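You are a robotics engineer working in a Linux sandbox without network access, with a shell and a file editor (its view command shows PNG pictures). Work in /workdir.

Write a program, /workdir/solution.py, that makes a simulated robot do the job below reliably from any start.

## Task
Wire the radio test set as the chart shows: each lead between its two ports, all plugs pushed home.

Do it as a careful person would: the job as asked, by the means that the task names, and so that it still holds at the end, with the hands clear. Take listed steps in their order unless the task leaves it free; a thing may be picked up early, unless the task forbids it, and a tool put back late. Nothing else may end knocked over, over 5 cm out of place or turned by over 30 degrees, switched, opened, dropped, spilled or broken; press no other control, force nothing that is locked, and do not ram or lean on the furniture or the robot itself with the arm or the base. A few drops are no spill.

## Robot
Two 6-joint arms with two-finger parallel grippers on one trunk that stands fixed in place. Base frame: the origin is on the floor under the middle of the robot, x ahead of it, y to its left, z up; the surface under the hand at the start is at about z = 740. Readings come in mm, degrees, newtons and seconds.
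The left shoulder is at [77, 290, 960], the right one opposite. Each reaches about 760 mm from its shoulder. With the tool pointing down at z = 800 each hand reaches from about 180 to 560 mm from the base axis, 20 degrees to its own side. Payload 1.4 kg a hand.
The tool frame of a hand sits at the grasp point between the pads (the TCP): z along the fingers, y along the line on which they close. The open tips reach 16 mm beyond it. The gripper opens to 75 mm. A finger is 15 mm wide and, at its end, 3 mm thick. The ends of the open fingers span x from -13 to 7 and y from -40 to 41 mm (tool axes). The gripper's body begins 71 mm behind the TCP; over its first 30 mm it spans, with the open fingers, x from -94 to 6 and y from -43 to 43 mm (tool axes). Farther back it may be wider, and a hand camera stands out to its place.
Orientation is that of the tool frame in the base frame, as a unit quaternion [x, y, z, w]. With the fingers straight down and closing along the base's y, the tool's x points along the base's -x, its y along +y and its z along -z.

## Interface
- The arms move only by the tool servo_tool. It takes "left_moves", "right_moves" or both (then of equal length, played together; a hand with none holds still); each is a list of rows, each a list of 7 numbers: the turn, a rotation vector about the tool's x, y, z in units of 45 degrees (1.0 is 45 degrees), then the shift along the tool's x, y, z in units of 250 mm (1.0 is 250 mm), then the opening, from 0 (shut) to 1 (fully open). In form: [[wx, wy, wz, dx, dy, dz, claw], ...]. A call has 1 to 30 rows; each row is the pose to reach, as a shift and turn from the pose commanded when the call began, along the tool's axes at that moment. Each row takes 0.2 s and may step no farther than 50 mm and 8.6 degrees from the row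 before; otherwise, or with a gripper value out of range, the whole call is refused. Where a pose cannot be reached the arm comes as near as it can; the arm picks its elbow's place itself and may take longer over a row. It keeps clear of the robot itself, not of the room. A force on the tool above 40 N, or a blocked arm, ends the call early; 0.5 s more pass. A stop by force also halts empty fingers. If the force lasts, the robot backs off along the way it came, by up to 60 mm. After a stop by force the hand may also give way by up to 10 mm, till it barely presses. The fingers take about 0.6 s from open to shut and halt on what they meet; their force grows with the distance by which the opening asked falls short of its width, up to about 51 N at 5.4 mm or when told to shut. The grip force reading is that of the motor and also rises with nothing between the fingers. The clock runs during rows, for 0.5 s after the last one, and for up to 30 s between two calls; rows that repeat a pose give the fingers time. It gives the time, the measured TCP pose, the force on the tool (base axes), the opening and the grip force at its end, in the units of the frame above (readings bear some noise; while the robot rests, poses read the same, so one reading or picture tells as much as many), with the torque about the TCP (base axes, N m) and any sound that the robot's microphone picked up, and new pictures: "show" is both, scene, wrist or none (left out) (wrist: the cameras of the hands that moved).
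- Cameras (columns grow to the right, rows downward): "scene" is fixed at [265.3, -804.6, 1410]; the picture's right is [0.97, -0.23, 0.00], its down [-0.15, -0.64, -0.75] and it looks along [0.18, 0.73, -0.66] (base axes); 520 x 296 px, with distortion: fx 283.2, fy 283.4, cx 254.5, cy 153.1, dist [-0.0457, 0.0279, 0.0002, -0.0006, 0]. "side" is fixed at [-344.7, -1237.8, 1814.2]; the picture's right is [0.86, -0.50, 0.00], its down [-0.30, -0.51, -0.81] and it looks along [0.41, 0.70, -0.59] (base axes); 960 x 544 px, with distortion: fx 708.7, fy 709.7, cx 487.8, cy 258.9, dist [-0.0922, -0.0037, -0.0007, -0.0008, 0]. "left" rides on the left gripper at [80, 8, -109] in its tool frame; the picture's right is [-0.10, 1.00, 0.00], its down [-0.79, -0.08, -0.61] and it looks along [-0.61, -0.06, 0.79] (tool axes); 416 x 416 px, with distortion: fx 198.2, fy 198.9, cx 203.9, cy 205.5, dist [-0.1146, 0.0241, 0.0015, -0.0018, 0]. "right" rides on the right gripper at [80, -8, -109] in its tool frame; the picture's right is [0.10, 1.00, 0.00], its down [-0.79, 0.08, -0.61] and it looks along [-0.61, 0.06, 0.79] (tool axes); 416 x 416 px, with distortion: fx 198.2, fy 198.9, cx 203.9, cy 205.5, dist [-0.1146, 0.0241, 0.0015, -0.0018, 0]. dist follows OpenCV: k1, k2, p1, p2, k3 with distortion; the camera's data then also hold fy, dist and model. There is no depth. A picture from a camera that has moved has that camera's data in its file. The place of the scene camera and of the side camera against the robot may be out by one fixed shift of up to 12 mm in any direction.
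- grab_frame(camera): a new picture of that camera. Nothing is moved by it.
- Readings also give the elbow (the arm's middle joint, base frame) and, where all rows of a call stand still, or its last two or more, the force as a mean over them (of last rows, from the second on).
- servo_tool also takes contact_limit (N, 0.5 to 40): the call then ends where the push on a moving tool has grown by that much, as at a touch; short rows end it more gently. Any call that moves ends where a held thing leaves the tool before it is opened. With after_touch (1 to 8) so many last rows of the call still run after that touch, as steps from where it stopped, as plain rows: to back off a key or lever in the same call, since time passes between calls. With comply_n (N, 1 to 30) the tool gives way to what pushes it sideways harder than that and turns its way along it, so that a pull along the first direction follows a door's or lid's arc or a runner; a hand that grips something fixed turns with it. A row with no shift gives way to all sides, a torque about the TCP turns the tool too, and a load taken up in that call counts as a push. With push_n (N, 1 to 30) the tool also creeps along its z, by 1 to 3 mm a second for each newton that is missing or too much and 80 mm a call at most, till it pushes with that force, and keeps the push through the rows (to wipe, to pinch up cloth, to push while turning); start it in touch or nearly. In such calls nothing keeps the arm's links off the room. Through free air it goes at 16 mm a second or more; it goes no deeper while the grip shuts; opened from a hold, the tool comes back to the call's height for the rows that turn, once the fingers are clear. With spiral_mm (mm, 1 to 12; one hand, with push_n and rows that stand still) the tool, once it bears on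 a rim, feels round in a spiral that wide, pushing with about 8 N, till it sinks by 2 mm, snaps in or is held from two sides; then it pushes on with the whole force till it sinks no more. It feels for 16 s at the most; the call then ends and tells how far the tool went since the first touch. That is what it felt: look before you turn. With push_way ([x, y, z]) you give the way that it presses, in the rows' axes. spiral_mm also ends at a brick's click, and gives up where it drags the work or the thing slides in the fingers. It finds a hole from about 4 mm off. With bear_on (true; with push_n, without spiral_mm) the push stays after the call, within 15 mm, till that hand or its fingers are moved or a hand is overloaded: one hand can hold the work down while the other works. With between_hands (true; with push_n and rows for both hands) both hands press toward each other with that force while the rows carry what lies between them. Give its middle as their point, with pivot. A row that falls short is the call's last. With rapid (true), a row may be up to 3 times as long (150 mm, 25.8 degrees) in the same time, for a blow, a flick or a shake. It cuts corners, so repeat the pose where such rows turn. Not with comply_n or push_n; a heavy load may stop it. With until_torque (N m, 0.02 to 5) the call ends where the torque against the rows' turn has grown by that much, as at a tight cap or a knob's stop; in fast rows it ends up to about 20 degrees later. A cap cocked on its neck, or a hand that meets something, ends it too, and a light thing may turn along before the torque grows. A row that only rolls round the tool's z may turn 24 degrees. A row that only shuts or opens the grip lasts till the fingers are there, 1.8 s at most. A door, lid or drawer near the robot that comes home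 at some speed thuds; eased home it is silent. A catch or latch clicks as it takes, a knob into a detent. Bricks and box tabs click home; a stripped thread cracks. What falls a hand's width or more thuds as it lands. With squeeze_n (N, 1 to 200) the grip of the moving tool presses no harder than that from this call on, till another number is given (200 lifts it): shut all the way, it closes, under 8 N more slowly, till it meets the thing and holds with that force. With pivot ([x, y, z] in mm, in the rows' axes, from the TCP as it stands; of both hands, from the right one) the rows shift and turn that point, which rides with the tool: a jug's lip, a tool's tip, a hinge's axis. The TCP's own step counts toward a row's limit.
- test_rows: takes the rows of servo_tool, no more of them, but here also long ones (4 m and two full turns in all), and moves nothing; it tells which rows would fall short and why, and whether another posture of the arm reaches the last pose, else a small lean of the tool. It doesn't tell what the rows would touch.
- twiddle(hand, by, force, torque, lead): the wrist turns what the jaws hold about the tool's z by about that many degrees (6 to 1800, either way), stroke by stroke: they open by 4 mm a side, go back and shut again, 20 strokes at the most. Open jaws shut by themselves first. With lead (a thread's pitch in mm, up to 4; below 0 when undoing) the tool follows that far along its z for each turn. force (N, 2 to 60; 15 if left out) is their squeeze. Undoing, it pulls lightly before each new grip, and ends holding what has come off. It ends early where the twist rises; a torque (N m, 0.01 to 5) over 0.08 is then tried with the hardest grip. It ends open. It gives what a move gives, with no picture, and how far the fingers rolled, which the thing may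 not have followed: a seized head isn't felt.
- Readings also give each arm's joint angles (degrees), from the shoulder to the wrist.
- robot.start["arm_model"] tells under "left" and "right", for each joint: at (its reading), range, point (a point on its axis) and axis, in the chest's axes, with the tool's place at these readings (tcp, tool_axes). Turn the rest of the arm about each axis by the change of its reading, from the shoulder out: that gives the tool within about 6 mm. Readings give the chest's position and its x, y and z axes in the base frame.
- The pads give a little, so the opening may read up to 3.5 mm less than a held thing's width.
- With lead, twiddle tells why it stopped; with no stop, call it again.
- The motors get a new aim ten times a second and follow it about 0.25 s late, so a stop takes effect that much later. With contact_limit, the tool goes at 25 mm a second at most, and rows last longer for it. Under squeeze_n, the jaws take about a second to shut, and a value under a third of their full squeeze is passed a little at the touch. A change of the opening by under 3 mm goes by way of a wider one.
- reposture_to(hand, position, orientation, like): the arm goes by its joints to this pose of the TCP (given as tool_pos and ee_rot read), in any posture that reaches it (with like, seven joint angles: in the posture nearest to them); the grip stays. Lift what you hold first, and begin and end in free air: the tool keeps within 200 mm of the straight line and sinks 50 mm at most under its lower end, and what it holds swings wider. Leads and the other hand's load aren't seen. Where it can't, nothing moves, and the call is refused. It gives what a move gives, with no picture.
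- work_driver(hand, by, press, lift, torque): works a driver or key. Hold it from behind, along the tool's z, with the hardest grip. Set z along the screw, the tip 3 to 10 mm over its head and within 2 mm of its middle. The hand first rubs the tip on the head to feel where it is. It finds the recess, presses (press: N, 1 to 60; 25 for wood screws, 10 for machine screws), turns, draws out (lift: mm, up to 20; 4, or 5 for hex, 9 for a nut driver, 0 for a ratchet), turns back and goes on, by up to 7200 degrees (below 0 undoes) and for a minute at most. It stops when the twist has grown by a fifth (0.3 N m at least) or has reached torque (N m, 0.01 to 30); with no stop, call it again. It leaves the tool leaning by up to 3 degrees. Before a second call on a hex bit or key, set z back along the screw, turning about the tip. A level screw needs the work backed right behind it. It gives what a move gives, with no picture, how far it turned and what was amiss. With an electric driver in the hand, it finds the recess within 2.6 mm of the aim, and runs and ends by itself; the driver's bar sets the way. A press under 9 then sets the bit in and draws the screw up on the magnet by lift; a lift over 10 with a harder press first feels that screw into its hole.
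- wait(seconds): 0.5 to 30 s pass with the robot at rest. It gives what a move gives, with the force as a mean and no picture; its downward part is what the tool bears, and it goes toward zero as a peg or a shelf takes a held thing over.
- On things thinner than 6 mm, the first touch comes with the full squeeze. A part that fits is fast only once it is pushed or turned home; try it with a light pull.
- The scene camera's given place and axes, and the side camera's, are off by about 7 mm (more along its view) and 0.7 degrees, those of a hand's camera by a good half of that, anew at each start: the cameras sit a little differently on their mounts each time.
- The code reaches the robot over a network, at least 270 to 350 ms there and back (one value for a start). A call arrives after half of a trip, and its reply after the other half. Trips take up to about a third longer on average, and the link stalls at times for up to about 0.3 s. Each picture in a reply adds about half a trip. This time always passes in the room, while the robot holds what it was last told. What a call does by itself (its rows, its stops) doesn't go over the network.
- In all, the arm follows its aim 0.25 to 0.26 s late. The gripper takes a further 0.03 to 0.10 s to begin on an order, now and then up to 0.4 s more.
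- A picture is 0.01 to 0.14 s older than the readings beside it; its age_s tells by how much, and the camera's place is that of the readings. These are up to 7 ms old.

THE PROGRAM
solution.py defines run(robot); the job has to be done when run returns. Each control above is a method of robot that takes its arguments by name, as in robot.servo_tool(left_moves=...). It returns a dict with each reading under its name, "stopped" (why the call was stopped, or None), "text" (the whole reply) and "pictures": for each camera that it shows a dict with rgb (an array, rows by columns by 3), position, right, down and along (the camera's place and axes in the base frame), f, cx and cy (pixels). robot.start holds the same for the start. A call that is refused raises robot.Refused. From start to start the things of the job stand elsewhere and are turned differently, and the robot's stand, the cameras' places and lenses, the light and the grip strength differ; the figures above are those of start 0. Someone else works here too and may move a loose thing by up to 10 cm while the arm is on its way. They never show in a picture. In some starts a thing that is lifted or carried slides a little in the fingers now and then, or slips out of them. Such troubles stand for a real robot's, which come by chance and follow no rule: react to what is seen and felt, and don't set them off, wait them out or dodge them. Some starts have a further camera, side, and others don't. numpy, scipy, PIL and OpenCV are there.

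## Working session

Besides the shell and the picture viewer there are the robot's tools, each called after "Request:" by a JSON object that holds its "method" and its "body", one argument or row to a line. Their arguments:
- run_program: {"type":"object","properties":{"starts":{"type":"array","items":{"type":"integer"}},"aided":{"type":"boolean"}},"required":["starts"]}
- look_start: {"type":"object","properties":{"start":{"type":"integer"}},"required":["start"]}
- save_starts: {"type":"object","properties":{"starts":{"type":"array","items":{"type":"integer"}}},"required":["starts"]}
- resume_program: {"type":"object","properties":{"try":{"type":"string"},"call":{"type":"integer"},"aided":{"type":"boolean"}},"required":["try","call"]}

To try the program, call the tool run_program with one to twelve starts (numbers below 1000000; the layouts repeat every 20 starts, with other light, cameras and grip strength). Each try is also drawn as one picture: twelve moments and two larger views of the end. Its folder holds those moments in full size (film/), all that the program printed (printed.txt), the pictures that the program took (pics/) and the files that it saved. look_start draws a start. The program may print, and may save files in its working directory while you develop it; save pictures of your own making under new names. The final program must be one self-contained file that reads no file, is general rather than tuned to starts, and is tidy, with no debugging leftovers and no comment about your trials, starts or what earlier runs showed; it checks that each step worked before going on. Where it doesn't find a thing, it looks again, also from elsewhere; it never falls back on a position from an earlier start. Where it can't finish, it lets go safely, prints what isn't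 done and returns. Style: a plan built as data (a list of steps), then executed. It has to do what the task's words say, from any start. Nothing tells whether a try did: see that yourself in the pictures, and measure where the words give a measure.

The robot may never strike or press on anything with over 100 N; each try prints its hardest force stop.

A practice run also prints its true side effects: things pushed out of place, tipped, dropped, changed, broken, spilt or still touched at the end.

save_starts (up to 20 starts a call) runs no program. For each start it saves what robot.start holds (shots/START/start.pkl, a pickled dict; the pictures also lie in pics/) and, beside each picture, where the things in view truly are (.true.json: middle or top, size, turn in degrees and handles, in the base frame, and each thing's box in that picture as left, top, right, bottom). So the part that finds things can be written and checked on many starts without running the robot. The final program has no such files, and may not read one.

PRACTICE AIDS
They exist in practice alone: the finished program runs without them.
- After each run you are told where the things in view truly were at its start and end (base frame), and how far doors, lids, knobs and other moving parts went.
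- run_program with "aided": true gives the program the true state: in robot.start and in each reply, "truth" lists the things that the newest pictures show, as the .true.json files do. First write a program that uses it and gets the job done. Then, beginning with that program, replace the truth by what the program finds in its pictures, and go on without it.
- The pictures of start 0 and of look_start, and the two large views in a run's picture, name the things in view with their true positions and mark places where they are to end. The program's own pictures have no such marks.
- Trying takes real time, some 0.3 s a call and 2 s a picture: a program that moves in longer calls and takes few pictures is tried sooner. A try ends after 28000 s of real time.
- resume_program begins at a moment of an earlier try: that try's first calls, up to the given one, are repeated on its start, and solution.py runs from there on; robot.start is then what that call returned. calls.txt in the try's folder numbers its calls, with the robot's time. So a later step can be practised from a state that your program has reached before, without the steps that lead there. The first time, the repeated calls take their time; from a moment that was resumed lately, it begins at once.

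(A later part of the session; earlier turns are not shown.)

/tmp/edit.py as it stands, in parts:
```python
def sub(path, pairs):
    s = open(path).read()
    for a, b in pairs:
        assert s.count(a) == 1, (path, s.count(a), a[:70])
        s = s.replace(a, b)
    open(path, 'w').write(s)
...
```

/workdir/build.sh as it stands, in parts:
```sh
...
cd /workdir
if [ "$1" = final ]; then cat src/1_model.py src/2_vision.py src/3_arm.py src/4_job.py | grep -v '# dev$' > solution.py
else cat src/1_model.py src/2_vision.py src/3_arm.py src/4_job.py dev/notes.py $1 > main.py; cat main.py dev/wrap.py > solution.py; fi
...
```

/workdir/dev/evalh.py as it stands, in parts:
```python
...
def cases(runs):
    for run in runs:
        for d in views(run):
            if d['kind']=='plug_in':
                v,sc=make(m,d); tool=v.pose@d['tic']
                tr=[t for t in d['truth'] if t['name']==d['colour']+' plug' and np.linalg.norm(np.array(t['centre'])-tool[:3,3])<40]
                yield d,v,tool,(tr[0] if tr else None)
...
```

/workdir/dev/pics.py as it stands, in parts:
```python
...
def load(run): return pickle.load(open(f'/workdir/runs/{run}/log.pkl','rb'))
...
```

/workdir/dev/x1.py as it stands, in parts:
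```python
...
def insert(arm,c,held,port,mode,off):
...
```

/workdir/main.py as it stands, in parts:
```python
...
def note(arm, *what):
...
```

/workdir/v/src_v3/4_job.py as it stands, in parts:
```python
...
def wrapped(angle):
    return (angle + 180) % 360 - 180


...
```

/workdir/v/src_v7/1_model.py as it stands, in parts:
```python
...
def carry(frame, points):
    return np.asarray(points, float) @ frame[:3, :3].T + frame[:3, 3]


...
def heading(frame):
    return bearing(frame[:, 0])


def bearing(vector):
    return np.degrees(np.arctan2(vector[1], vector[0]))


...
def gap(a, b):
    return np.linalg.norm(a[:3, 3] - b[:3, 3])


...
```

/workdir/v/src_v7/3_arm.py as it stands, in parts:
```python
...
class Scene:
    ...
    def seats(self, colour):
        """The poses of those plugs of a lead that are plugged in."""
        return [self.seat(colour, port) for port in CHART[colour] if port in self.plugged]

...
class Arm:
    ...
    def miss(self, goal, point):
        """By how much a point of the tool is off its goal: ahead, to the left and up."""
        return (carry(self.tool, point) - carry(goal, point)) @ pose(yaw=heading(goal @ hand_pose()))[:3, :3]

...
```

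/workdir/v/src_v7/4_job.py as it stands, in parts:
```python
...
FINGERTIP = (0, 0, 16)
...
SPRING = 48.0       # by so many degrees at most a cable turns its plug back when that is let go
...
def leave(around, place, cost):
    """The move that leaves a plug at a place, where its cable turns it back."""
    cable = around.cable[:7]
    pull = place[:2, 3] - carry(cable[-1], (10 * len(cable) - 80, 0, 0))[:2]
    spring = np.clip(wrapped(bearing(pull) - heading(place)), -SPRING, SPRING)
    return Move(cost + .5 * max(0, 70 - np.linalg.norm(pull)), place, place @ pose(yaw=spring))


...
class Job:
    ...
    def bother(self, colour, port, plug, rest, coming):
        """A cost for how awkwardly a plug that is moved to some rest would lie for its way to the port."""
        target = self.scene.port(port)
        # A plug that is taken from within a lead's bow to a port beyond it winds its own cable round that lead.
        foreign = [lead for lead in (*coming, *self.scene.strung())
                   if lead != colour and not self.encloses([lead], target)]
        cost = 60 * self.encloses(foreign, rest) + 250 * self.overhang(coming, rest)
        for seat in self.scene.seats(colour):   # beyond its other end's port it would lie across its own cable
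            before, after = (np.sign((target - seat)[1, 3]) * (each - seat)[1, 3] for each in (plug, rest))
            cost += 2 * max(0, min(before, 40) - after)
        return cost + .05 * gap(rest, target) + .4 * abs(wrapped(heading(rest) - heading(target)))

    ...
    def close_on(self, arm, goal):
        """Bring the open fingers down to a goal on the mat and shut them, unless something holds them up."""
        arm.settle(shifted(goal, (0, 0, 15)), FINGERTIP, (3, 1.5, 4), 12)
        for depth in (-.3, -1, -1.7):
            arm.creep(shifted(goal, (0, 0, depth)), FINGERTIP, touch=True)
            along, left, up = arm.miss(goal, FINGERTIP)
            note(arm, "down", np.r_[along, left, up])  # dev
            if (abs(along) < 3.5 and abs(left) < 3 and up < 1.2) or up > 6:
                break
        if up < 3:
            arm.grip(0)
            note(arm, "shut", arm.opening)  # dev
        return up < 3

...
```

```bash
cd /workdir; cat src/3_arm.py
```

```text
# ------------------------------------------------------------------ where things and hands really are

JOINTS = [0, 1, 3, 4, 5, 6]
# An arm's errors, usual value and spread: joint zeros, sag under gravity and gear play (rad),
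# the hand against its wrist and the arm's foot against the floor (mm and rad).
ERROR_USUAL = np.r_[np.zeros(6), np.radians([.3, .3, 2.5, .8]), np.radians([-.13, -.11, -.05]),
                    np.zeros(6), 0, 0, -3, np.radians([.2, -1.1])]
ERROR_SPREAD = np.r_[np.radians([1, 1, 1, 2.5, 2, 1.5]), np.radians([.7, .5, 1, 1]), np.radians([.05] * 3),
                     6, 3, 8, np.radians([1, 1, 2]), 12, 4, 5, np.radians([.4, .5])]
WOBBLE = np.r_[.5, .5, .35, np.radians([.15] * 3)]    # what these leave unexplained in one picture


class Scene:
    """A running estimate of the two arms' errors and the three units' places."""

    def __init__(self):
        n = len(ERROR_USUAL)
        self.slot = {"left": slice(0, n), "right": slice(n, 2 * n)}
        self.slot.update({name: slice(2 * n + 3 * k, 2 * n + 3 * k + 3) for k, name in enumerate(UNITS)})
        self.state = np.r_[ERROR_USUAL, ERROR_USUAL, np.zeros(9)]
        self.knowledge = np.diag(np.r_[ERROR_SPREAD, ERROR_SPREAD, [30, 30, 5] * 3] ** -2.0)
        self.found = []
        self.plugged = set()
        self.popped = False     # whether a plug was heard to come out

    def face(self, name):
        return face_pose(self.state[self.slot[name]])

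    def port(self, port):
        name, label = port
        return self.face(name) @ pose((0, UNITS[name].offset(label), PORT_HEIGHT))

    def seat(self, colour, port):
        """The pose of a plug that is home in a port."""
        return self.port(port) @ pose((-SHAPES[colour].shoulder, 0, 0))

    def seats(self, colour):
        """The poses of those plugs of a lead that are plugged in."""
        return [self.seat(colour, port) for port in CHART[colour] if port in self.plugged]

    def strung(self):
        """The leads that hang from ports."""
        return [colour for colour in CHART if self.seats(colour)]

    def room(self, points):
        """How far points lie in front of the row of units."""
        room = np.full(len(points), 1000.0)
        for name in self.found:
            local = carry(inverse(self.face(name)), points)
            room = np.minimum(room, np.maximum(-local[:, 0], np.abs(local[:, 1]) - UNITS[name].width / 2))
        return room

    def room_at(self, frame):
        return self.room(frame[None, :3, 3])[0]

    def on_mat(self, points):
        x, y, _ = carry(inverse(self.expected("switch")), points).T
        return (self.room(points) > 3) & (points[:, 0] > 150) & (x < 70) & (np.abs(y) < 650)

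    def mark_units(self, view):
        slices = [carry(self.face(name), edges(box((x, x + 50), (-unit.width / 2, unit.width / 2), (1, unit.height))))
                  for name, unit in UNITS.items() if name in self.found for x in (0, 50, 100)]
        view.units = view.silhouette(slices)

    def clearance(self, points):
        """How far points keep from the units and from the plugs in them."""
        least = 1000.0
        for name in self.found:
            unit, local = UNITS[name], carry(inverse(self.face(name)), points)
            boxes = [((0, -unit.width / 2, 0), (260, unit.width / 2, unit.height)), *unit.fittings]
            boxes += [((-45, unit.offset(label) - 8, 22), (0, unit.offset(label) + 8, 39))
                      for label in unit.ports if (name, label) in self.plugged]
            for low, high in boxes:
                beyond = np.maximum(np.array(low) - local, local - np.array(high))
                least = min(least, (np.linalg.norm(np.maximum(beyond, 0), axis=1)
                                    + np.minimum(beyond.max(1), 0)).min())
        return least

    def explain(self, view, marks, noise):
        """The state, its certainty and the hand's wobble that go best with these marks."""
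        arm, n = view.arm, len(self.state)
        start = np.r_[self.state, np.zeros(6)]
        prior = np.diag(np.r_[np.zeros(n), WOBBLE ** -2.0])
        prior[:n, :n] = self.knowledge
        names = np.array([name for name, _, _ in marks])
        points, seen = (np.array([mark[k] for mark in marks]) for k in (1, 2))
        own = self.slot[arm.side]
        state = start.copy()
        for tolerance in (30, 3, 1, .6):
            def camera_at(errors):
                return arm.camera(view.joints, view.slack, errors) @ nudge(state[n:])

            camera = camera_at(state[own])
            _, by_error = slopes(lambda e: twist_of(inverse(camera) @ camera_at(e)), state[own], ERROR_SPREAD / 1e3)
            slope, misses = np.zeros((len(marks), 2, n + 6)), np.zeros((len(marks), 2))
            for name in set(names):
                mine, slot = names == name, self.slot[name]
                pixels, by = slopes(lambda v: view.project(carry(face_pose(v[6:]), points[mine]), camera @ nudge(v[:6])),
                                    np.r_[np.zeros(6), state[slot]], np.r_[TWIST_STEP, .01, .01, .01])
                misses[mine] = seen[mine] - pixels
                slope[mine, :, own], slope[mine, :, slot], slope[mine, :, n:] = \
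                    by[..., :6] @ by_error, by[..., 6:], by[..., :6]
            weight = np.repeat(1 / (1 + (misses ** 2).sum(1) / (4 * noise * tolerance) ** 2) ** 2, 2) / noise ** 2
            slope = slope.reshape(-1, n + 6)
            knowledge = prior + (slope.T * weight) @ slope
            state += np.linalg.solve(knowledge, (slope.T * weight) @ misses.ravel() + prior @ (start - state))
        view.pose = camera_at(state[own])
        view.agreeing = list(names[np.linalg.norm(misses, axis=1) < 3 * noise])
        knowledge = knowledge[:n, :n] - knowledge[:n, n:] @ np.linalg.solve(knowledge[n:, n:], knowledge[n:, :n])
        return state[:n], knowledge, state[n:]

    def expected(self, name):
        """Where a unit's face should be, going by what has been found."""
        known = name if name in self.found else self.found[0]
        return self.face(known) @ pose((0, UNITS[name].beside - UNITS[known].beside, 0))

    def search(self, view, name, widely):
        """Look for a unit all over the picture or about its place in the row."""
        if widely:
            xs, y, span = range(400, 660, 14), UNITS[name].beside - 20, 220
        else:
            x, y, _ = self.expected(name)[:3, 3]
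            xs, span = x + np.arange(-42, 43, 14), 46
            ends = view.project(carry(self.expected(name), [(0, -70, 42), (0, 70, 42)]))
            if not view.inside(ends, 5).all() or np.linalg.norm(ends[0] - ends[1]) < 75:
                return
        tilts = [0] if view.arm.placed else np.arange(-7.5, 8, 2.5)
        match, place, marks = search_face(view, name, xs, y, span, tilts)
        if match < (.8 if widely else .65):
            return
        before = self.state.copy(), self.knowledge, list(self.found)
        if name not in self.found:
            self.state[self.slot[name]] = place
            self.found.append(name)
        self.state, self.knowledge, _ = self.explain(view, marks, 2.5)
        if len(find_marks(view, name, self.face(name), 7)) >= len(UNITS[name].ports) + 1:
            view.arm.placed = True
        else:
            self.state, self.knowledge, self.found = before
            view.arm.predict(view)

    def learn(self, view, reaches):
        """Set the view's pose right by the lettering in it, and keep what that teaches."""
        learnt = None
        for reach in reaches:
            marks = [mark for name in self.found for mark in find_marks(view, name, self.face(name), reach)]
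            if len(marks) >= 2:
                learnt = self.explain(view, marks, .25)
        if len(view.agreeing) >= 2:
            self.state, self.knowledge, view.arm.wobble = learnt
        else:
            view.arm.predict(view)


# ------------------------------------------------------------------ the arms

FRICTION = np.radians([.3, .95, .75, .8, .65, .5])      # by how much a joint trails its command
STIFFNESS = np.array([80, 80, 80, 10, 10, 10]) * 1e3    # N mm per radian
GEAR_PLAY = np.radians(.12)
MOST_BIAS = np.radians(1.2)


def meets_stand(hand, spare):
    x, y, z = carry(hand, HAND).T
    return ((x < 177 + spare) & (np.abs(y) < 465 + spare) & (z < 900)).any()


def line(start, end, pace, turn=6.0):
    """Poses along the straight way, at most so many millimetres and degrees apart."""
    twist = twist_of(inverse(start) @ end)
    count = int(np.ceil(max(np.linalg.norm(twist[:3]) / pace, np.degrees(np.linalg.norm(twist[3:])) / turn, .01)))
    return [start @ nudge(twist * (k + 1) / count) for k in range(count)]


class Arm:
    """One arm. Goals and the tool's pose are true ones; joints and commands are as it reads them."""

    def __init__(self, robot, side, scene):
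        self.robot, self.side, self.scene = robot, side, scene
        start = robot.start
        model = start["arm_model"][side]
        chest = pose(start["chest position"])
        chest[:3, :3] = Rotation.from_matrix(np.array(start["chest axes"]).T).as_matrix()
        self.points = carry(chest, np.array(model["point"])[JOINTS])
        self.axes = np.array(model["axis"])[JOINTS] @ chest[:3, :3].T
        self.axes /= np.linalg.norm(self.axes, axis=1, keepdims=True)
        self.limits = np.radians(model["range"])[JOINTS]
        self.command = self.home = np.radians(model["at"])[JOINTS]
        self.home_tool = self.read_pose(start)
        self.mount = inverse(self.home_tool) @ camera_pose(start["pictures"][side])
        self.tool_in_camera = inverse(self.mount)
        self.friction = FRICTION
        self.bias = self.usual_bias = np.zeros(6)   # by how much the joints rest beside their commands
        self.slack = np.zeros(6)
        self.wobble = np.zeros(6)
        self.placed = False     # whether the lettering has told where the hand truly is
        self.adrift = False     # whether a stop has left the commanded pose uncertain
        self.claw = 75.0
        self.heard = ""
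        self.read(start)

    def read_pose(self, reply):
        result = pose(reply[f"{self.side}_tool_pos"])
        result[:3, :3] = Rotation.from_quat(reply[f"{self.side}_ee_rot"]).as_matrix()
        return result

    def read(self, reply):
        self.reply = reply
        angles = np.radians(reply[f"{self.side}_joint angles"])[JOINTS]
        self.joints = self.invert(self.nominal, self.read_pose(reply), angles)
        self.opening = reply[f"{self.side}_grip_width"]
        self.force = np.array(reply.get(f"{self.side}_mean force", reply[f"{self.side}_wrist_force"]))

    # -- kinematics

    def chain(self, joints):
        """The tool's pose as the arm reckons it, and each joint's axis and a point on it."""
        frame, axes, points = np.eye(4), [], []
        for axis, point, angle in zip(self.axes, self.points, joints - self.home):
            axes.append(frame[:3, :3] @ axis)
            points.append(carry(frame, point))
            turn = np.eye(4)
            turn[:3, :3] = cv2.Rodrigues(axis * angle)[0]
            turn[:3, 3] = point - turn[:3, :3] @ point
            frame = frame @ turn
        return frame @ self.home_tool, np.array(axes), np.array(points)

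    def nominal(self, joints):
        return self.chain(joints)[0]

    def camera(self, joints, slack, errors):
        zeros, sag, play, hand, foot = np.split(errors, [6, 10, 13, 19])
        tool, axes, points = self.chain(joints)
        weight = carry(tool, (-45, 0, -150))
        loads = np.array([(weight + points[2] + points[3]) / 3, (weight + points[3]) / 2, weight, weight])
        arms = loads - points[1:5]
        true = joints + zeros
        true[1:5] += sag * (arms[:, 0] * axes[1:5, 1] - arms[:, 1] * axes[1:5, 0]) / 300
        true[[0, 4, 5]] += play * slack[[0, 4, 5]]
        stand = pose(self.points[0]) @ nudge(np.r_[foot, 0]) @ pose(-self.points[0])
        return stand @ self.nominal(true) @ nudge(hand) @ self.mount

    def true(self, joints):
        errors = self.scene.state[self.scene.slot[self.side]]
        return self.camera(joints, self.slack, errors) @ nudge(self.wobble) @ self.tool_in_camera

    @property
    def tool(self):
        return self.true(self.joints)

    def invert(self, forward, goal, joints):
        for _ in range(25):
            tool = forward(joints)
            miss = np.r_[goal[:3, 3] - tool[:3, 3], twist_of(goal @ inverse(tool))[3:]]
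            if np.abs(miss / TWIST_STEP).max() < 1:
                break
            _, axes, points = self.chain(joints)
            slope = np.c_[np.cross(axes, tool[:3, 3] - points) / 300, axes].T
            step = np.linalg.solve(slope.T @ slope + 1e-4 * np.eye(6), slope.T @ (miss / [300, 300, 300, 1, 1, 1]))
            joints = joints + step * min(1, .5 / np.abs(step).max())
        return joints

    def reaches(self, goal, spare=0.0):
        """Whether the arm gets to a goal clear of its limits and the robot's stand, with some millimetres to spare."""
        wrist = carry(goal, (-45, 0, -240)) - self.points[0]
        swing = np.arctan2(wrist[1], wrist[0])
        roll = np.radians(wrapped(heading(goal @ hand_pose()) - np.degrees(swing)))
        joints = self.invert(self.true, goal, np.array([-swing, .4, 2, 0, np.pi / 2, roll]))
        limits = self.limits + np.radians([[50, -75], [60, 0], [28, 0], [0, 0], [0, 0], [0, 0]])
        margin = np.degrees(min((joints - limits[:, 0]).min(), (limits[:, 1] - joints).min()))
        return (gap(self.true(joints), goal) < 1 and margin > 5 + spare / 2
                and not meets_stand(self.nominal(joints), spare))

    # -- motion

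    def send(self, commands, **options):
        """Command these joint angles, a row each. Tells whether the arm went through them all."""
        poses = [self.nominal(self.command)]
        for command in commands:
            poses += line(poses[-1], self.nominal(command), 48, 8.3)
        self.heard = ""
        while True:
            rows = [twist_of(inverse(poses[0]) @ each) for each in poses[1:31]]
            rows = [[*map(float, np.r_[row[3:] / np.radians(45), row[:3] / 250]), self.claw / 75] for row in rows]
            poses = poses[len(rows):]
            self.read(self.robot.servo_tool(**{f"{self.side}_moves": rows}, **(options if len(poses) == 1 else {})))
            self.heard += str(self.reply.get("heard", ""))
            self.scene.popped |= "pop" in self.heard
            if self.reply["stopped"] or "out of reach" in self.reply["text"]:
                self.command, self.adrift = self.joints, True
                note(self, "STOP", self.reply["text"].split("out of reach")[-1][:120] if "out of reach" in self.reply["text"] else "")  # dev
                return False
            if len(poses) == 1:
                self.command = commands[-1]
                return True

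    def anchor(self):
        """Command the present pose outright, since rows count from the commanded one."""
        command = self.joints + self.usual_bias
        goal = self.nominal(command)
        try:
            self.read(self.robot.reposture_to(hand=self.side, position=goal[:3, 3].tolist(),
                                              orientation=Rotation.from_matrix(goal[:3, :3]).as_quat().tolist(),
                                              like=list(self.reply[f"{self.side}_joint angles"])))
        except self.robot.Refused:
            note(self, "ANCHOR refused")  # dev
            return
        self.command, self.bias, self.adrift = command, self.usual_bias, bool(self.reply["stopped"])

    def follow(self, goals, rest=2, pushes=None, touch=False, idle=0.0, **options):
        """Pass through goals, leading each joint by its friction and by what it yields to a push.

        A joint that would turn by less than idle degrees is left as it is.
        """
        if self.adrift:
            self.anchor()
        path = [self.joints]
        for goal in goals:
            path.append(self.invert(self.true, goal, path[-1]))
        path = np.where(np.ptp(path, axis=0) < np.radians(idle), path[0], path)
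        far = np.abs(path[-1] - path[0]).max() > .15
        if far:
            self.bias = self.usual_bias
        lead = before = np.clip(self.command - self.joints - self.bias, -self.friction, self.friction)
        slack, commands = self.slack, []
        for k, (joints, step) in enumerate(zip(path[1:], np.diff(path, axis=0))):
            lead = np.clip(lead + 12 * step, -self.friction, self.friction)
            slack = np.clip(slack + step / GEAR_PLAY, -1, 1)
            commands.append(joints + self.bias + lead)
            if pushes is not None:
                tool, axes, points = self.chain(joints)
                commands[-1] += np.cross(axes, tool[:3, 3] - points) @ pushes[k] / STIFFNESS
        whole = self.send(commands + commands[-1:] * rest, **options)
        moved = self.joints - path[0]
        self.slack = np.where(np.abs(moved) > 4 * GEAR_PLAY, slack, np.clip(self.slack + moved / GEAR_PLAY, -1, 1))
        if rest > 1 and not (touch or self.adrift) and np.abs(path[-1] - self.joints).max() < .035:
            self.learn_friction(path[-1] - self.joints, lead, far | (lead * before < 0))
        return whole

    def learn_friction(self, short, lead, turned):
        """Learn from how far the joints fell short at the end of a free move."""
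        driven = np.where(np.abs(lead) > .9 * self.friction, np.sign(lead), 0)
        lag = short * driven * turned
        self.friction = np.clip(self.friction + np.where(lag > 0, .1, .18) * lag, .5 * FRICTION, 2 * FRICTION)
        trail = self.command - self.joints - self.bias
        explained = np.where(driven, driven * self.friction, np.clip(trail, -self.friction, self.friction))
        self.bias = np.clip(self.bias + trail - explained, -MOST_BIAS, MOST_BIAS)
        self.usual_bias = .85 * self.usual_bias + .15 * self.bias

    def move(self, *goals, pace=32.0, **options):
        """Go straight from goal to goal, and ease into the last."""
        poses = [self.tool]
        for goal in goals:
            poses += line(poses[-1], goal, pace)
        last = twist_of(inverse(poses[-1]) @ poses[-2])
        easing = [poses[-1] @ nudge(last * share) for share in (.4, .12)] if gap(*poses[-2:]) > 5 else []
        return self.follow(poses[1:-1] + easing + poses[-1:], **options)

    def creep(self, goal, point, pace=5.0, **options):
        """Bring a point of the tool to its goal near by, sparing joints that would have to turn back."""
        wanted = self.invert(self.true, goal, self.joints) - self.joints
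        tool, axes, points = self.chain(self.joints)
        effect = np.c_[np.cross(axes, carry(tool, point) - points), 50 * axes].T
        trail = (self.command - self.joints - self.bias) / self.friction
        plans = []
        for moving in product((0, 1), repeat=6):
            step = np.linalg.lstsq(effect * moving, effect @ wanted, rcond=None)[0]
            doubt = np.where(np.sign(step) * trail > .9, .08, .45) * self.friction * moving
            plans.append((np.sum((effect @ (step - wanted)) ** 2) + np.sum((effect * doubt) ** 2), step))
        step = min(plans, key=lambda plan: plan[0])[1]
        count = int(np.linalg.norm(effect @ step) / pace) + 1
        return self.follow([self.true(self.joints + step * (k + 1) / count) for k in range(count)], **options)

    def settle(self, goal, point, tolerance, pace=5.0):
        """Creep on till a point of the tool is within a tolerance (ahead, to the left, up) of its goal."""
        for _ in range(4):
            if (np.abs(self.miss(goal, point)) < tolerance).all() or not self.creep(goal, point, pace):
                break

    def miss(self, goal, point):
        """By how much a point of the tool is off its goal: ahead, to the left and up."""
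        return (carry(self.tool, point) - carry(goal, point)) @ pose(yaw=heading(goal @ hand_pose()))[:3, :3]

    def grip(self, opening):
        self.claw = float(opening)
        return self.send([self.command] * 2)

    # -- sight

    def picture(self):
        if self.side not in self.reply.get("pictures", {}):
            self.send([self.command], show="wrist")
        view = View(self.reply["pictures"][self.side])
        view.joints = self.invert(self.nominal, view.pose @ inverse(self.mount), self.joints)
        view.arm, view.slack, view.opening = self, self.slack, self.opening
        return view

    def predict(self, view):
        """Give a view the pose that the readings lead one to expect."""
        self.wobble = np.zeros(6)
        view.pose = self.camera(view.joints, view.slack, self.scene.state[self.scene.slot[self.side]])
        view.mark_hand(self.tool_in_camera, view.opening)
        view.agreeing = []

    def look(self):
        """The newest picture, with its true pose."""
        view = self.picture()
        self.predict(view)
        self.scene.learn(view, (6,))
        self.scene.mark_units(view)
        return view
```

```bash
cd /workdir; grep -h -A3 " down " runs/023_start40/printed.txt | head -20; python - <<'E'
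import re,glob,numpy as np
seqs=[]
for f in sorted(glob.glob('runs/02[23]_start*/printed.txt')):
    cur=[]
    for l in open(f):
        if ' down ' in l:
            v=re.findall(r'-?\d+\.?\d*',l.split('down')[1]); cur.append([float(x) for x in v[:3]])
        elif cur:
            seqs.append((f[5:17],cur,l.strip()[-30:])); cur=[]
print(len(seqs))
for f,c,l in seqs:
    for k,(a,b,u) in enumerate(c):
        if u<1.2 and (abs(a)>=3.5 or abs(b)>=3):
            print(f,c,l);break
E
```

```text
0
```

```bash
cd /workdir; ls runs/023_start40; cat dev/notes.py | head -50; cat dev/n.py; cat dev/odd.py
```

```text
calls.txt
film
film.png
log.pkl
main.py
notes.txt
pics
printed.txt
solution.py

# ---- development only: notes
np.set_printoptions(precision=1, suppress=True, linewidth=250, legacy="1.25")
NOTES = []
def rel(a, b):
    t = twist_of(inverse(a) @ b); return np.r_[t[:3], np.degrees(t[3:])]
def brief(p):
    return (round(p[0, 3]), round(p[1, 3]), round(heading(p)))
def note(arm, *what):
    text = " ".join(map(str, what))
    if arm is not None:
        r = arm.reply
        near = [(x['name'][:3], *map(int, x['centre']), int(x['yaw'] + 90), x.get('tilt')) for x in r.get('truth', []) if 'plug' in x['name']
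                and np.linalg.norm(np.array(x['centre']) - arm.tool[:3, 3]) < 45]
        text = f"{getattr(arm.robot, 'count', lambda: 0)()} {r['clock']:.0f}s {arm.side[0]} {text} f{arm.force.round()} {(r.get('stopped') or '')[:70]} {near or ''}"
    NOTES.append(" ".join(text.split()).replace("[ ", "["))
    if SHOW: print(NOTES[-1])
    else:
        with open("notes.txt", "a") as f: f.write(NOTES[-1] + "\n")
SHOW = False
def grip_name(g):
    x = g.spot[0, 3] if g.width == 16 else -np.linalg.norm(g.spot[:3, 3])
    local = inverse(g.spot) @ g.hand
    return (g.kind, int(g.retreat)) if g.kind == "work" else (g.kind, round(x), round(np.degrees(np.arcsin(local[0, 2]))), int(abs(heading(g.spot)) > 100) * 180, int(g.retreat))
def chosen(around, c):
    note(c.arm, "grip", c.arm.side, grip_name(c.grip), round(c.grip.cost), round(c.cost), "work", round(min(g.cost for g in working_grips(around))), c.move is not None and brief(c.move.rest))
"""n.py RUN a b [word ...]: notes of the calls a..b, without those words"""
import sys
run,a,b=sys.argv[1],int(sys.argv[2]),int(sys.argv[3])
for l in open(f'/workdir/runs/{run}/notes.txt'):
    w=l.split()
    if w[0].isdigit() and a<=int(w[0])<=b and not any(x in w[:5] for x in sys.argv[4:]): print(l.rstrip()[:170])
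"""odd.py RUNPREFIX [starts] : only the grasps that are not plain successes"""
import subprocess,sys,glob,re
runs=sorted(glob.glob(f'/workdir/runs/{sys.argv[1]}_start*'),key=lambda p:int(p.split('start')[-1]))
for r in runs:
    n=r.split('/')[-1]
    if len(sys.argv)>2 and n.split('start')[1] not in sys.argv[2:]: continue
    L=subprocess.run([sys.executable,'/workdir/dev/brief.py',n],capture_output=True,text=True).stdout.split('\n')
    steps=[]
    for l in L:
        if l.startswith('=='): steps.append([l])
        elif l and steps: steps[-1].append(l)
    print('#',n,'grasps',sum(len(s)-1 for s in steps),'clears',sum(s[0].startswith('== clear') and len(s)>1 for s in steps))
    for s in steps:
        h=s[0]
        if 'inspect' in h:
            v=re.findall(r'(\w{3})(-?[\d.]+)/(\S+)/(\S+)',h); bad=[' '.join(x) for x in v if float(x[1])<.45 or abs(float(x[2]))>1.2 or abs(float(x[3]))>4.5]
            if bad or len(v)!=12 or len(s)>1 or '{' in h: print('inspect',len(v),bad,re.findall('{.*?}| SNAP| x',h),s[1:])
            continue
        if len(s)==1 and '{' not in h: continue
        if len(s)==2 and '{' not in s[1] and 'STOP' not in s[1] and (re.search(r's1\d\.\d$',s[1]) and 'clear' in h or 'SNAP' in s[1] and ' x' not in s[1] and s[1].count(' p[')==1): continue
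        print(h[3:]); print('\n'.join(re.sub(r' d\[[^]]*\]( s)',r'\1',x) for x in s[1:]))
```

```bash
cd /workdir; python - <<'E'
import re,glob,numpy as np
seqs=[]
for f in sorted(glob.glob('runs/02[23]_start*/notes.txt')):
    cur=[]
    for l in open(f):
        if ' down ' in l:
            v=re.findall(r'-?\d+\.?\d*',l.split('down')[1]); cur.append([float(x) for x in v[:3]]+[float(v[5])])
        elif cur:
            seqs.append((f[5:17],cur,l.strip()[:50])); cur=[]
print(len(seqs))
for f,c,l in seqs:
    for k,(a,b,u,_) in enumerate(c):
        if u<1.2 and (abs(a)>=3.5 or abs(b)>=3):
            print(f,c,l);break
E
```

```text
439
022_start21/ [[-3.9, -2.3, 0.6, 3.0], [-3.7, -2.5, 0.6, 4.0], [-3.6, -2.8, 0.5, 4.0]] 32 115s l shut 14.4 f[-1. 2. 4.]
022_start21/ [[0.7, -3.5, 0.9, 1.0], [0.8, -1.6, 1.2, 1.0]] 158 455s l shut 1.6 f[-1. 1. 1.]
022_start22/ [[-1.1, 6.2, -1.7, 3.0], [1.3, 0.5, -1.2, 1.0]] 46 149s l shut 14.5 f[-1. 1. 1.]
022_start24/ [[-0.7, 3.3, -0.1, 3.0], [-0.6, 3.2, -0.1, 6.0], [-0.7, 3.2, -0.3, 6.0]] 179 500s r shut 14.8 f[-2. 0. 5.]
022_start24/ [[-4.0, 0.3, -1.0, 7.0], [-4.0, 0.3, -1.0, 9.0], [-4.0, 0.0, -1.1, 11.0]] 232 626s r shut 14.8 f[-3. -0. 7.]
022_start25/ [[-5.0, -0.1, -0.7, 7.0], [-4.8, -0.2, -0.8, 11.0], [-4.7, -0.2, -0.8, 13.0]] 43 136s r shut 14.4 f[-3. 0. 5.]
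022_start25/ [[-3.6, -0.0, 0.1, 5.0], [-3.5, -0.2, 0.1, 7.0]] 397 1093s l shut 14.4 f[-2. 1. 4.]
022_start27/ [[2.2, -3.9, 1.8, 1.0], [1.7, -3.2, 1.1, 1.0], [1.6, -3.1, 0.5, 1.0]] 150 429s l shut 14.5 f[-2. 1. 1.]
022_start31/ [[-0.1, -4.7, -0.3, 1.0], [1.0, -1.7, 0.3, 1.0]] 177 517s r shut 14.4 f[-0. 0. 1.]
022_start36/ [[-0.3, 4.2, 0.7, 1.0], [0.2, 3.3, 0.6, 2.0], [0.6, 3.4, 0.6, 3.0]] 60 200s r shut 14.4 f[-1. 1. 3.]
022_start39/ [[-4.0, 1.8, -1.6, 4.0], [-3.9, 1.7, -1.7, 4.0], [-3.9, 1.6, -1.7, 5.0]] 22 84s r shut 14.4 f[-2. 1. 6.]
023_start40/ [[-3.8, -0.3, -0.6, 5.0], [-3.7, -0.2, -0.6, 6.0], [-3.7, -0.3, -0.6, 6.0]] 222 646s r shut 14.4 f[-2. -1. 4.]
023_start42/ [[-5.2, 2.0, -1.2, 6.0], [-5.1, 2.3, -1.5, 10.0], [-5.0, 2.5, -1.5, 11.0]] 40 130s r shut 14.3 f[-3. 1. 6.]
023_start42/ [[1.5, -3.5, 0.8, 1.0], [1.6, -1.6, 0.9, 1.0]] 176 515s l shut 14.5 f[-0. 1. 1.]
023_start43/ [[-0.0, 3.2, 1.0, 5.0], [0.9, 3.8, 0.8, 5.0], [0.2, 3.4, 0.9, 6.0]] 22 89s r shut 14.8 f[-3. 1. 6.]
023_start43/ [[-3.5, 2.1, -1.2, 6.0], [-2.9, 2.6, -1.1, 9.0]] 100 312s r shut 14.4 f[-3. -2. 6.]
023_start43/ [[-4.4, 0.9, 0.7, 6.0], [-4.2, 0.9, 0.7, 8.0], [-4.1, 0.8, 0.7, 10.0]] 116 361s l shut 14.8 f[-3. 2. 5.]
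023_start47/ [[0.7, 3.4, -0.2, 2.0], [1.0, 2.4, -0.2, 1.0]] 162 489s r shut 14.6 f[-1. -0. 1.]
023_start47/ [[1.5, -4.2, 0.9, 2.0], [1.4, -3.5, 1.4, 2.0], [1.7, -2.4, 0.2, 2.0]] 203 594s l shut 14.6 f[-2. 1. 3.]
023_start48/ [[0.8, -3.1, -0.6, 2.0], [0.6, -3.1, -0.5, 1.0], [0.7, -2.7, -1.2, 1.0]] 46 149s r shut 14.5 f[-1. 1. 1.]
023_start48/ [[0.5, 4.8, 1.6, 1.0], [1.0, 3.4, 0.6, 1.0], [1.6, 3.0, 0.9, 1.0]] 243 715s l shut 0.0 f[-1. 0. 1.]
023_start51/ [[-3.5, -2.3, -0.0, 0.0]] 117 353s l shut 14.4 f[2. -1. -0.]
023_start51/ [[-4.3, 0.1, 0.3, 7.0], [-4.2, 0.3, 0.3, 11.0], [-4.1, 0.3, 0.3, 13.0]] 228 667s r STOP f[-9. -1. 13.] stopped in row 1 (r
023_start52/ [[-3.9, 0.2, -0.8, 5.0], [-3.1, -0.0, -0.8, 9.0]] 31 110s r shut 14.4 f[-2. 0. 4.]
023_start52/ [[-3.4, 3.0, -0.7, 2.0], [-3.3, 3.1, -0.7, 4.0], [-3.3, 2.9, -0.8, 5.0]] 265 786s l shut 2.2 f[-1. 1. 2.]
023_start53/ [[1.4, 4.9, 0.6, 2.0], [0.4, 4.3, 0.2, 1.0], [0.5, 4.5, -0.0, 2.0]] 58 178s r shut 14.4 f[-0. -2. 2.]
023_start53/ [[3.7, 0.7, 1.2, 2.0], [3.5, 1.0, 1.1, 1.0], [3.2, 0.5, -0.1, 2.0]] 197 548s l shut 14.4 f[0. -1. 3.]
023_start53/ [[-4.6, 0.5, -1.2, 8.0], [-4.5, 0.4, -1.4, 12.0], [-4.4, 0.7, -1.4, 16.0]] 218 601s l shut 14.4 f[-3. 3. 7.]
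023_start53/ [[-3.7, 1.3, 0.1, 7.0], [-3.8, 1.2, -0.0, 10.0], [-3.6, 1.3, -0.1, 15.0]] 233 645s l STOP f[-10. -0. 16.] stopped in row 1 (
023_start53/ [[-2.7, -3.0, -0.8, 7.0]] 303 838s r shut 14.4 f[-1. 1. 3.]
023_start53/ [[-3.6, -1.0, -0.1, 5.0], [-3.6, -1.1, -0.1, 6.0], [-3.6, -0.7, -0.2, 9.0]] 319 876s r shut 14.4 f[-2. -0. 4.]
023_start59/ [[0.5, 3.2, 3.3, 1.0], [0.6, 3.1, 1.0, 2.0], [0.8, 3.0, 0.2, 1.0]] 73 215s r shut 14.5 f[-3. -3. 1.]
```

```bash
cd /workdir; python - <<'E'
import sys; sys.path.insert(0,'dev')
from edit import sub
sub('src/4_job.py',[
('''    cable = around.cable[:7]
    pull = place[:2, 3] - carry(cable[-1], (10 * len(cable) - 80, 0, 0))[:2]
    spring = np.clip(wrapped(bearing(pull) - heading(place)), -SPRING, SPRING)
''','''    cable, plug = around.cable[:7], around.plug
    anchor = carry(cable[-1], (10 * len(cable) - 80, 0, 0))[:2]
    pull = place[:2, 3] - anchor
    bend = wrapped(bearing(plug[:2, 3] - anchor) - heading(plug)) * np.exp(-gap(place, plug) / 100)
    spring = np.clip(wrapped(bearing(pull) - bend - heading(place)), -SPRING, SPRING)
'''),
('''        for seat in self.scene.seats(colour):   # beyond''','''        cost += sum(200 * np.exp(-(gap(rest, other) / 45) ** 2) for other in self.loose[colour] if gap(other, plug) > 1)
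        for seat in self.scene.seats(colour):   # beyond'''),
('''            along, left, up = arm.miss(goal, FINGERTIP)
            note(arm, "down", np.r_[along, left, up])  # dev
            if (abs(along) < 3.5 and abs(left) < 3 and up < 1.2) or up > 6:
''','''            _, left, up = arm.miss(goal, FINGERTIP)
            note(arm, "down", np.r_[_, left, up])  # dev
            if (abs(left) < 3 and up < 1.2) or up > 6:
'''),
])
E
./build.sh; cat dev/choose.py; python dev/odd.py 023 43 45 56 | cut -c1-220
```

```text
"""choose.py PREFIX out start:call,call .. | start:all : the present code's choice in recorded cases"""
import sys,os,time; sys.path.insert(0,'/workdir/dev')
from replay import load as loadm
from pics import *
m=loadm('/workdir/main.py'); os.chdir('/tmp')
def restore(d):
    job=m.Job.__new__(m.Job); job.__dict__.update(d['job']); job.scene=m.Scene(); job.scene.__dict__.update(d['scene']); job.arms={}
    for s,x in d['arms'].items():
        a=job.arms[s]=m.Arm.__new__(m.Arm); a.__dict__.update(x); a.scene=job.scene
    v=m.View(d['pic']); v.pose=d['pose']; v.arm=job.arms[d['side']]; v.opening=d['opening']; v.mark_hand(v.arm.tool_in_camera,v.opening); job.scene.mark_units(v)
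    job.look_down=lambda *a: v
    return job,v
if __name__=='__main__':
  ims=[]
  for a in sys.argv[3:]:
    s,ks=a.split(':')
    for d in pickle.load(open(f'/workdir/runs/{sys.argv[1]}_start{s}/cases.pkl','rb')):
        if ks not in('all','odd') and str(d['k']) not in ks.split(','): continue
        job,v=restore(d); t=time.time()
        around=m.Surroundings(v,d['colour'],d['plug']); w=min(g.cost for g in m.working_grips(around))
        c=job.choose(around,d['colour'],d['port'],d['moves'],d['coming'])
        if ks=='odd' and c and c.cost<60: continue
        txt=f"{m.grip_name(c.grip)} {c.grip.cost:.0f} c{c.cost:.0f} w{w:.0f}" if c else 'None'
        print(s,d['k'],d['colour'],d['port'][1],m.brief(d['plug']),txt,c and c.move and m.brief(c.move.rest),'clear'*bool(d['coming']),f'{time.time()-t:.0f}s')
        im=d['pic']['rgb'].copy(); im[around.hanging>.2]=(im[around.hanging>.2]*.6+np.array([100,0,100])).astype(np.uint8); S=1
        px=lambda p:(v.project(np.array(p))*S).round().astype(np.int32)
        for f in around.cable: cv2.circle(im,tuple(map(int,px(f[:3,3]))),1,(0,255,255),-1)
        if c:
            f=around.plug@c.grip.spot; cv2.polylines(im,[px(m.carry(f,[(0,-14,-3),(0,14,-3)]))],False,(255,255,255),2)
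            if c.move:
                cv2.polylines(im,[px(m.carry(c.move.rest,[(-22,0,0),(-12,7,0),(12,7,0),(26,0,0),(12,-7,0),(-12,-7,0)]))],True,(255,255,0),1)
                cv2.polylines(im,[px([f[:3,3],(c.move.place@c.grip.spot)[:3,3]])],False,(255,255,255),1)
        ims.append(label(im[::-1,::-1][90:],f"{s}:{d['k']} {txt}"))
  save(ims,sys.argv[2],min(4,len(ims)))
# 023_start43 grasps 41 clears 2
white switch D
  63 209s L[.82] [(413,-157,52)] r drag 7 18 0 0 c196 w910->(413,-211,14) h0.84 s14.4
  73 245s L[.84] [(411,-208,40)] r tow -140 18 0 0 c226 w951->(340,-295,55) h0.84 s2.2
  84 276s L[.76,('again',.0)] L[.7] [(378,-333,28)] r lift 7 4 0 0 c293 w964->(389,-214,47) h0.77 s14.8
  95 300s L[.86] [(391,-218,34)] r work 0 c0 h0.88 s14.4 i0.3/4.8 p[1.,-0.5,-0.3] SNAP
blue switch B
  124 383s7,.87,('again',.0)] L[.88,.88] [(347,227,16),(387,240,-16)] l drag 0 18 0 0 c96 w0->(365,245,26) h0.87 s14.4
  134 414s L[.88,.87] [(397,257,-12),(359,245,24)] l work 0 c0 h0.47 s14.4 i0.36/-1.2 p[1.,-0.5,0.3] SNAP
blue analyser RX
  150 458s L[.72,('again',.0)] L[.79] [(368,197,85)] l lift 7 4 0 0 c140 w886->(374,112,11) h0.76 s13.0
  159 492s L[.88] [(373,105,50)] l work 0 c0 h0.78 s14.4 i0.41/-2.7 p[3.9,0.1,0.6] SNAP
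red analyser TX
  178 546s L[.84,.81] [(346,-160,38),(378,-162,93)] r lift 0 18 0 35 c145 w14->(357,131,47) h0.83 s14.4
  191 595s L[.79] [(368,88,38),(378,-162,93)] l drag -32 18 0 0 c190 w497->(350,106,47) h0.78 s2.2
  202 628s L[.82] [(354,82,28),(378,-162,93)] l drag -32 4 0 0 c187 w177->(336,100,47) h0.0 s2.2
  212 660s L[.83] [(331,64,14),(378,-162,93)] l lift -7 4 0 35 c244 w21->(339,203,47) h0.79 s13.0
  222 699s L[.68] [(334,200,-2),(378,-162,93)] l drag 0 18 0 0 c175 w0->(334,200,46) h0.7 s13.0
  232 721s L[.71] [(332,198,-3),(378,-162,93)] l drag -7 4 0 0 c227 w0->(350,234,45) h0.69 s13.3
  243 746s L[.69] [(349,227,-6),(378,-162,93)] l drag 0 4 0 0 c231 w0->(349,227,42) h0.67 s13.7
FAILED
red switch A
  255 792s L[.82,('again',.0)] L[.81] [(382,-98,-55),(349,227,42)] r drag 7 4 0 0 c289 w451->(364,-134,-21) h0.78 s14.4
  266 818s L[.81] [(363,-131,-14),(349,227,42)] r work 0 c0 h0.59 s14.4 i0.5/-4.1 p[1.3,-0.4,-2.6] SNAP
red analyser TX
  285 867s L[.8,('again',.0)] L[.75] [(340,165,2)] l drag 0 18 0 0 c140 w218->(358,201,50) h0.74 s12.6
  295 895s L[.68] [(359,199,2)] l drag 0 18 0 0 c98 w0->(359,199,50) h0.71 s13.0
  305 917s L[.69] [(357,198,2)] l drag 0 48 0 0 c138 w0->(357,198,50) h0.59 s13.0
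  317 944s L[.7] [(358,194,0)] l drag -7 4 0 0 c169 w0->(358,194,48) h0.75 s13.0
  327 966s L[.66] [(357,193,0)] l drag -7 33 0 0 c210 w0->(357,193,48) h0.67 s13.0
  337 991s L[.68] [(356,192,0)] l drag 7 33 0 0 c249 w0->(338,192,48) h0.64 s12.6
  348 1016s L[.67] [(337,190,0)] l drag 0 4 0 0 c247 w0->(337,190,48) h0.7 s13.0
FAILED
yellow switch LAN
  357 1036s L[.7,.67] [(422,32,-13),(392,168,19)] l work 0 c0 h0.57 s14.8 i0.31/-0.2 p[2.3,1.8,-1.7] x i0.31/0.3 p[3.,-0.1,-0.2] SNAP
orange switch C
  390 1121sain',.0)] L[.69,.66] L[.7,.62] [(365,-440,27),(373,-539,28)] r drag -32 18 0 0 c136 w170->(365,-512,-21) h0.74 s2.2
  399 1146s L[.73,.64] [(366,-511,17),(372,-539,29)] r work 0 c22 h0.65 s14.4 i0.49/-0.9 p[1.9,-0.6,-0.5] SNAP
orange chamber MAIN
  415 1203s L[.49,('again',.0)] L[.55] [(354,-446,-78)] r tow -111 18 0 0 c197 w277->(302,-330,-70) h0.0 s2.2
  425 1230s L[.68] [(310,-327,-64)] r work 0 c0 h0.51 s14.4 i0.59/-2.9 p[3.6,-0.7,-0.5] SNAP
inspect 11 [] [] ['FAILED']
red analyser TX
  445 1288s L[.83] [(338,180,8)] l drag -7 18 0 0 c106 w23->(338,198,56) h0.78 s14.4
  455 1328s L[.75] [(338,196,4)] l lift 7 33 0 0 c280 w18->(429,184,20) h0.71 s13.7
  464 1354s L[.76,.69] [(426,178,-12)] l work 0 c0 h0.74 s12.6 i0.36/0.3 p[2.6,0.2,-0.6] SNAP
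# 023_start45 grasps 23 clears 3
black chamber DC
  127 383s L[.84,.63] [(468,-271,10)] r drag -41 33 0 0 c212 w0->(414,-253,56) h0.84 s2.3
  137 413s L[.87,.42] [(412,-255,9)] r work 0 c0 h0.9 s14.5 i0.53/0.5 p[3.7,-0.,-0.1] SNAP
blue analyser RX
  179 532s L[.78,.75] [(301,220,27),(308,201,52)] l drag 7 4 0 0 c555 w482->(355,292,37) h0.77 d[0.3,0.8,6.9]
  189 589s L[.77,.75] [(301,221,27),(308,201,51)] l drag 7 4 0 0 c665 w466->(355,293,37) h0.78 d[1.4,0.2,7.,]
  197 635s L[.77,.77] [(309,201,52),(301,221,27)] l drag -7 4 0 0 c732 w440->(355,293,37) h0.77 s0.0
  208 666s8,.74,('again',.0)] L[.79,.78] [(309,202,52),(302,222,25)] l drag 7 4 0 0 c723 w363->(356,294,36) h0.81 d[1.3,-0.5,6.5]
  218 693s L[.8,.8] [(301,222,26),(309,201,52)] l drag -7 4 0 0 c733 w363->(355,294,37) h0.8 s14.5
  227 715s L[.9,.82] [(355,295,27),(332,204,42)] l work 0 c0 h0.78 s14.5 i0.57/-2.0 p[2.3,-0.3,-0.6] SNAP
blue switch B
  239 746s L[.82] [(338,199,51)] l drag -42 4 0 0 c281 w408->(302,199,63) h0.0 s2.1
  249 781s L[.91] [(324,180,14)] l lift -7 4 0 35 c186 w27->(400,-52,-48) h0.89 s14.5
  258 519s L[.89] [(401,-52,-42)] r work 0 c0 h0.81 s14.5 i0.5/0.0 p[2.5,-0.2,0.2] SNAP
# 023_start56 grasps 20 clears 2
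take_stock
FAILED
yellow switch LAN
  83 247s L[.66,.59] [(535,153,21),(476,268,46)] l tow -52 33 0 0 c139 w0->(469,131,21) h0.0 s1.9
  92 281s L[.67,.64] [(468,131,23),(475,269,43)] l work 0 c0 h0.62 s14.4 i0.33/-0.2 p[0.3,-2.5,-3.8] x i0.34/-0.2 p[1.4,1.,-3.,] SNAP
clear black chamber DC orange
  155 464s L[.73,.66] [(420,49,50),(392,-203,13)] r drag -7 48 0 0 c124 w85->(374,-311,-35) h0.84 s0.8
orange switch C
  167 500s L[.63,.54] [(512,-432,29),(554,-508,29)] r drag -7 48 0 0 c108 w0->(476,-468,-2) h0.56 s14.4
  178 527s L[.62,.59] [(472,-463,28),(554,-508,29)] r work 0 c0 h0.53 s14.4 i0.47/-2.1 p[2.1,-1.1,-6.9] i0.5/-0.7 p[-0.4,2.5,-2.4] x i0.48/-0.7 p[1.3,3.7,-0.2] x x i0.47/-0.4 p[1.4,-0.4,-0.6] x x i0.45/-0.3 p[1.6,1.5,-0.
  228 670s,.54] L[.64,.43,('again',.43)] [(465,-478,-55),(468,-346,-22)] r drag 0 33 0 0 c218 w252->(450,-382,-51) h0.45 s14.4
  237 699s L[.66,.62] [(462,-370,-24),(464,-478,-56)] r work 0 c6 h0.6 s14.4 i0.44/-1.9 p[2.,-0.3,-0.5] SNAP
black switch DC
  276 829s L[.71,('again',.0)] L[.74] [(393,-116,81)] r tow -80 18 0 0 c166 w289->(363,-143,70) h0.0 s1.5
  285 855s L[.84] [(366,-146,79)] r work 0 c0 h0.87 s14.4 i0.47/-2.6 p[3.9,-0.4,-0.6] SNAP
```

```bash
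cd /workdir; cat dev/cases.py | head -40; time python dev/cases.py 023_start43 023_start45 2>&1 | tail -3
```

```text
"""cases.py RUN.. : keep the state at each choice of a grip -> runs/RUN/cases.pkl"""
import sys,os,copy,io,contextlib; sys.path.insert(0,'/workdir/dev')
from replay import *
os.chdir('/tmp')
for run in sys.argv[1:]:
    m=load(f'/workdir/runs/{run}/main.py'); rb=Replay(run); out=[]
    name='choose' if hasattr(m.Job,'choose') else 'choose_grip'; old=getattr(m.Job,name)
    def new(job,around,colour,port,moves=0,coming=()):
        v=around.view; k=rb.k
        d=copy.deepcopy(dict(k=k,colour=colour,port=port,moves=moves,coming=coming,plug=around.plug,pose=v.pose,side=v.arm.side,opening=v.opening,pic=v.arm.reply['pictures'][v.arm.side],
            scene=job.scene.__dict__,job={a:b for a,b in job.__dict__.items() if a not in('scene','arms')},
            arms={s:{a:b for a,b in x.__dict__.items() if a not in('robot','scene','reply')} for s,x in job.arms.items()}))
        out.append(d); return old(job,around,colour,port,moves,coming)
    setattr(m.Job,name,new)
    with contextlib.redirect_stdout(io.StringIO()):
        try: m.run(rb)
        except End as e: print(run,e,file=sys.stderr)
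    pickle.dump(out,open(f'/workdir/runs/{run}/cases.pkl','wb')); print(run,len(out))
023_start43 38
023_start45 23
real	7m58.808s
user	7m51.302s
sys	0m0.562s
```

```bash
cd /workdir; python dev/choose.py 023 c1 43:124,191,202,222,232,285,295,305,445 45:179,239 2>&1 | tail -12
```

```text
43 191 red TX (368, 88, 38) ('drag', -32, 33, 0, 0) 106 c173 w497 (368, 124, 53)  4s
43 202 red TX (354, 82, 28) ('drag', -32, 18, 0, 0) 86 c179 w177 (354, 118, 47)  5s
43 445 red TX (338, 180, 8) ('lift', -7, 4, 0, 35) 99 c256 w23 (393, 148, -7)  17s
45 239 blue B (338, 199, 51) ('drag', -42, 4, 0, 0) 93 c206 w408 (302, 181, 60)  10s
```

```bash
cd /workdir; python - <<'E'
import pickle,sys
sys.path.insert(0,'dev')
for s in (43,45):
    print(s,[(d['k'],d['colour'][:3]) for d in pickle.load(open(f'runs/023_start{s}/cases.pkl','rb'))])
E
```

```text
43 [(15, 'ora'), (27, 'bla'), (38, 'bla'), (50, 'whi'), (62, 'whi'), (72, 'whi'), (83, 'whi'), (95, 'whi'), (110, 'yel'), (122, 'blu'), (134, 'blu'), (149, 'blu'), (159, 'blu'), (176, 'red'), (191, 'red'), (202, 'red'), (211, 'red'), (221, 'red'), (231, 'red'), (242, 'red'), (254, 'red'), (266, 'red'), (284, 'red'), (294, 'red'), (304, 'red'), (316, 'red'), (326, 'red'), (336, 'red'), (347, 'red'), (357, 'yel'), (374, 'yel'), (390, 'ora'), (399, 'ora'), (414, 'ora'), (425, 'ora'), (445, 'red'), (454, 'red'), (464, 'red')]
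45 [(14, 'red'), (26, 'blu'), (35, 'yel'), (48, 'yel'), (59, 'red'), (70, 'red'), (82, 'whi'), (91, 'ora'), (104, 'ora'), (116, 'bla'), (127, 'bla'), (137, 'bla'), (150, 'whi'), (163, 'whi'), (177, 'blu'), (187, 'blu'), (196, 'blu'), (207, 'blu'), (217, 'blu'), (227, 'blu'), (239, 'blu'), (248, 'blu'), (258, 'blu')]
```

```bash
cd /workdir; python dev/choose.py 023 c1 43:122,176,211,221,231,284,294,445 45:26 2>&1 | tail -12
```

```text
43 122 blue B (347, 227, 16) ('drag', 0, 18, 0, 0) 46 c116 w0 (329, 299, 55)  6s
43 176 red TX (346, -160, 38) ('drag', -7, 4, 0, 0) 61 c178 w14 (310, -268, -54)  16s
43 211 red TX (331, 64, 14) ('drag', -7, 18, 0, 0) 53 c176 w21 (349, 118, 39)  3s
43 221 red TX (334, 200, -2) ('drag', 0, 18, 0, 0) 46 c172 w0 (370, 218, 7)  3s
43 231 red TX (332, 198, -3) ('drag', -7, 4, 0, 0) 56 c225 w0 (368, 252, 25)  3s
43 284 red TX (340, 165, 2) ('drag', 0, 18, 0, 0) 95 c168 w218 (394, 219, 25)  11s
43 294 red TX (359, 199, 2) ('drag', 0, 18, 0, 0) 46 c104 w0 (395, 217, 9)  5s
43 445 red TX (338, 180, 8) ('lift', -7, 4, 0, 35) 99 c256 w23 (393, 148, -7)  19s
45 26 blue B (344, 149, 32) ('tow', -101, 18, 180, 0) 134 c259 w168 (305, 70, 61) clear 8s
```

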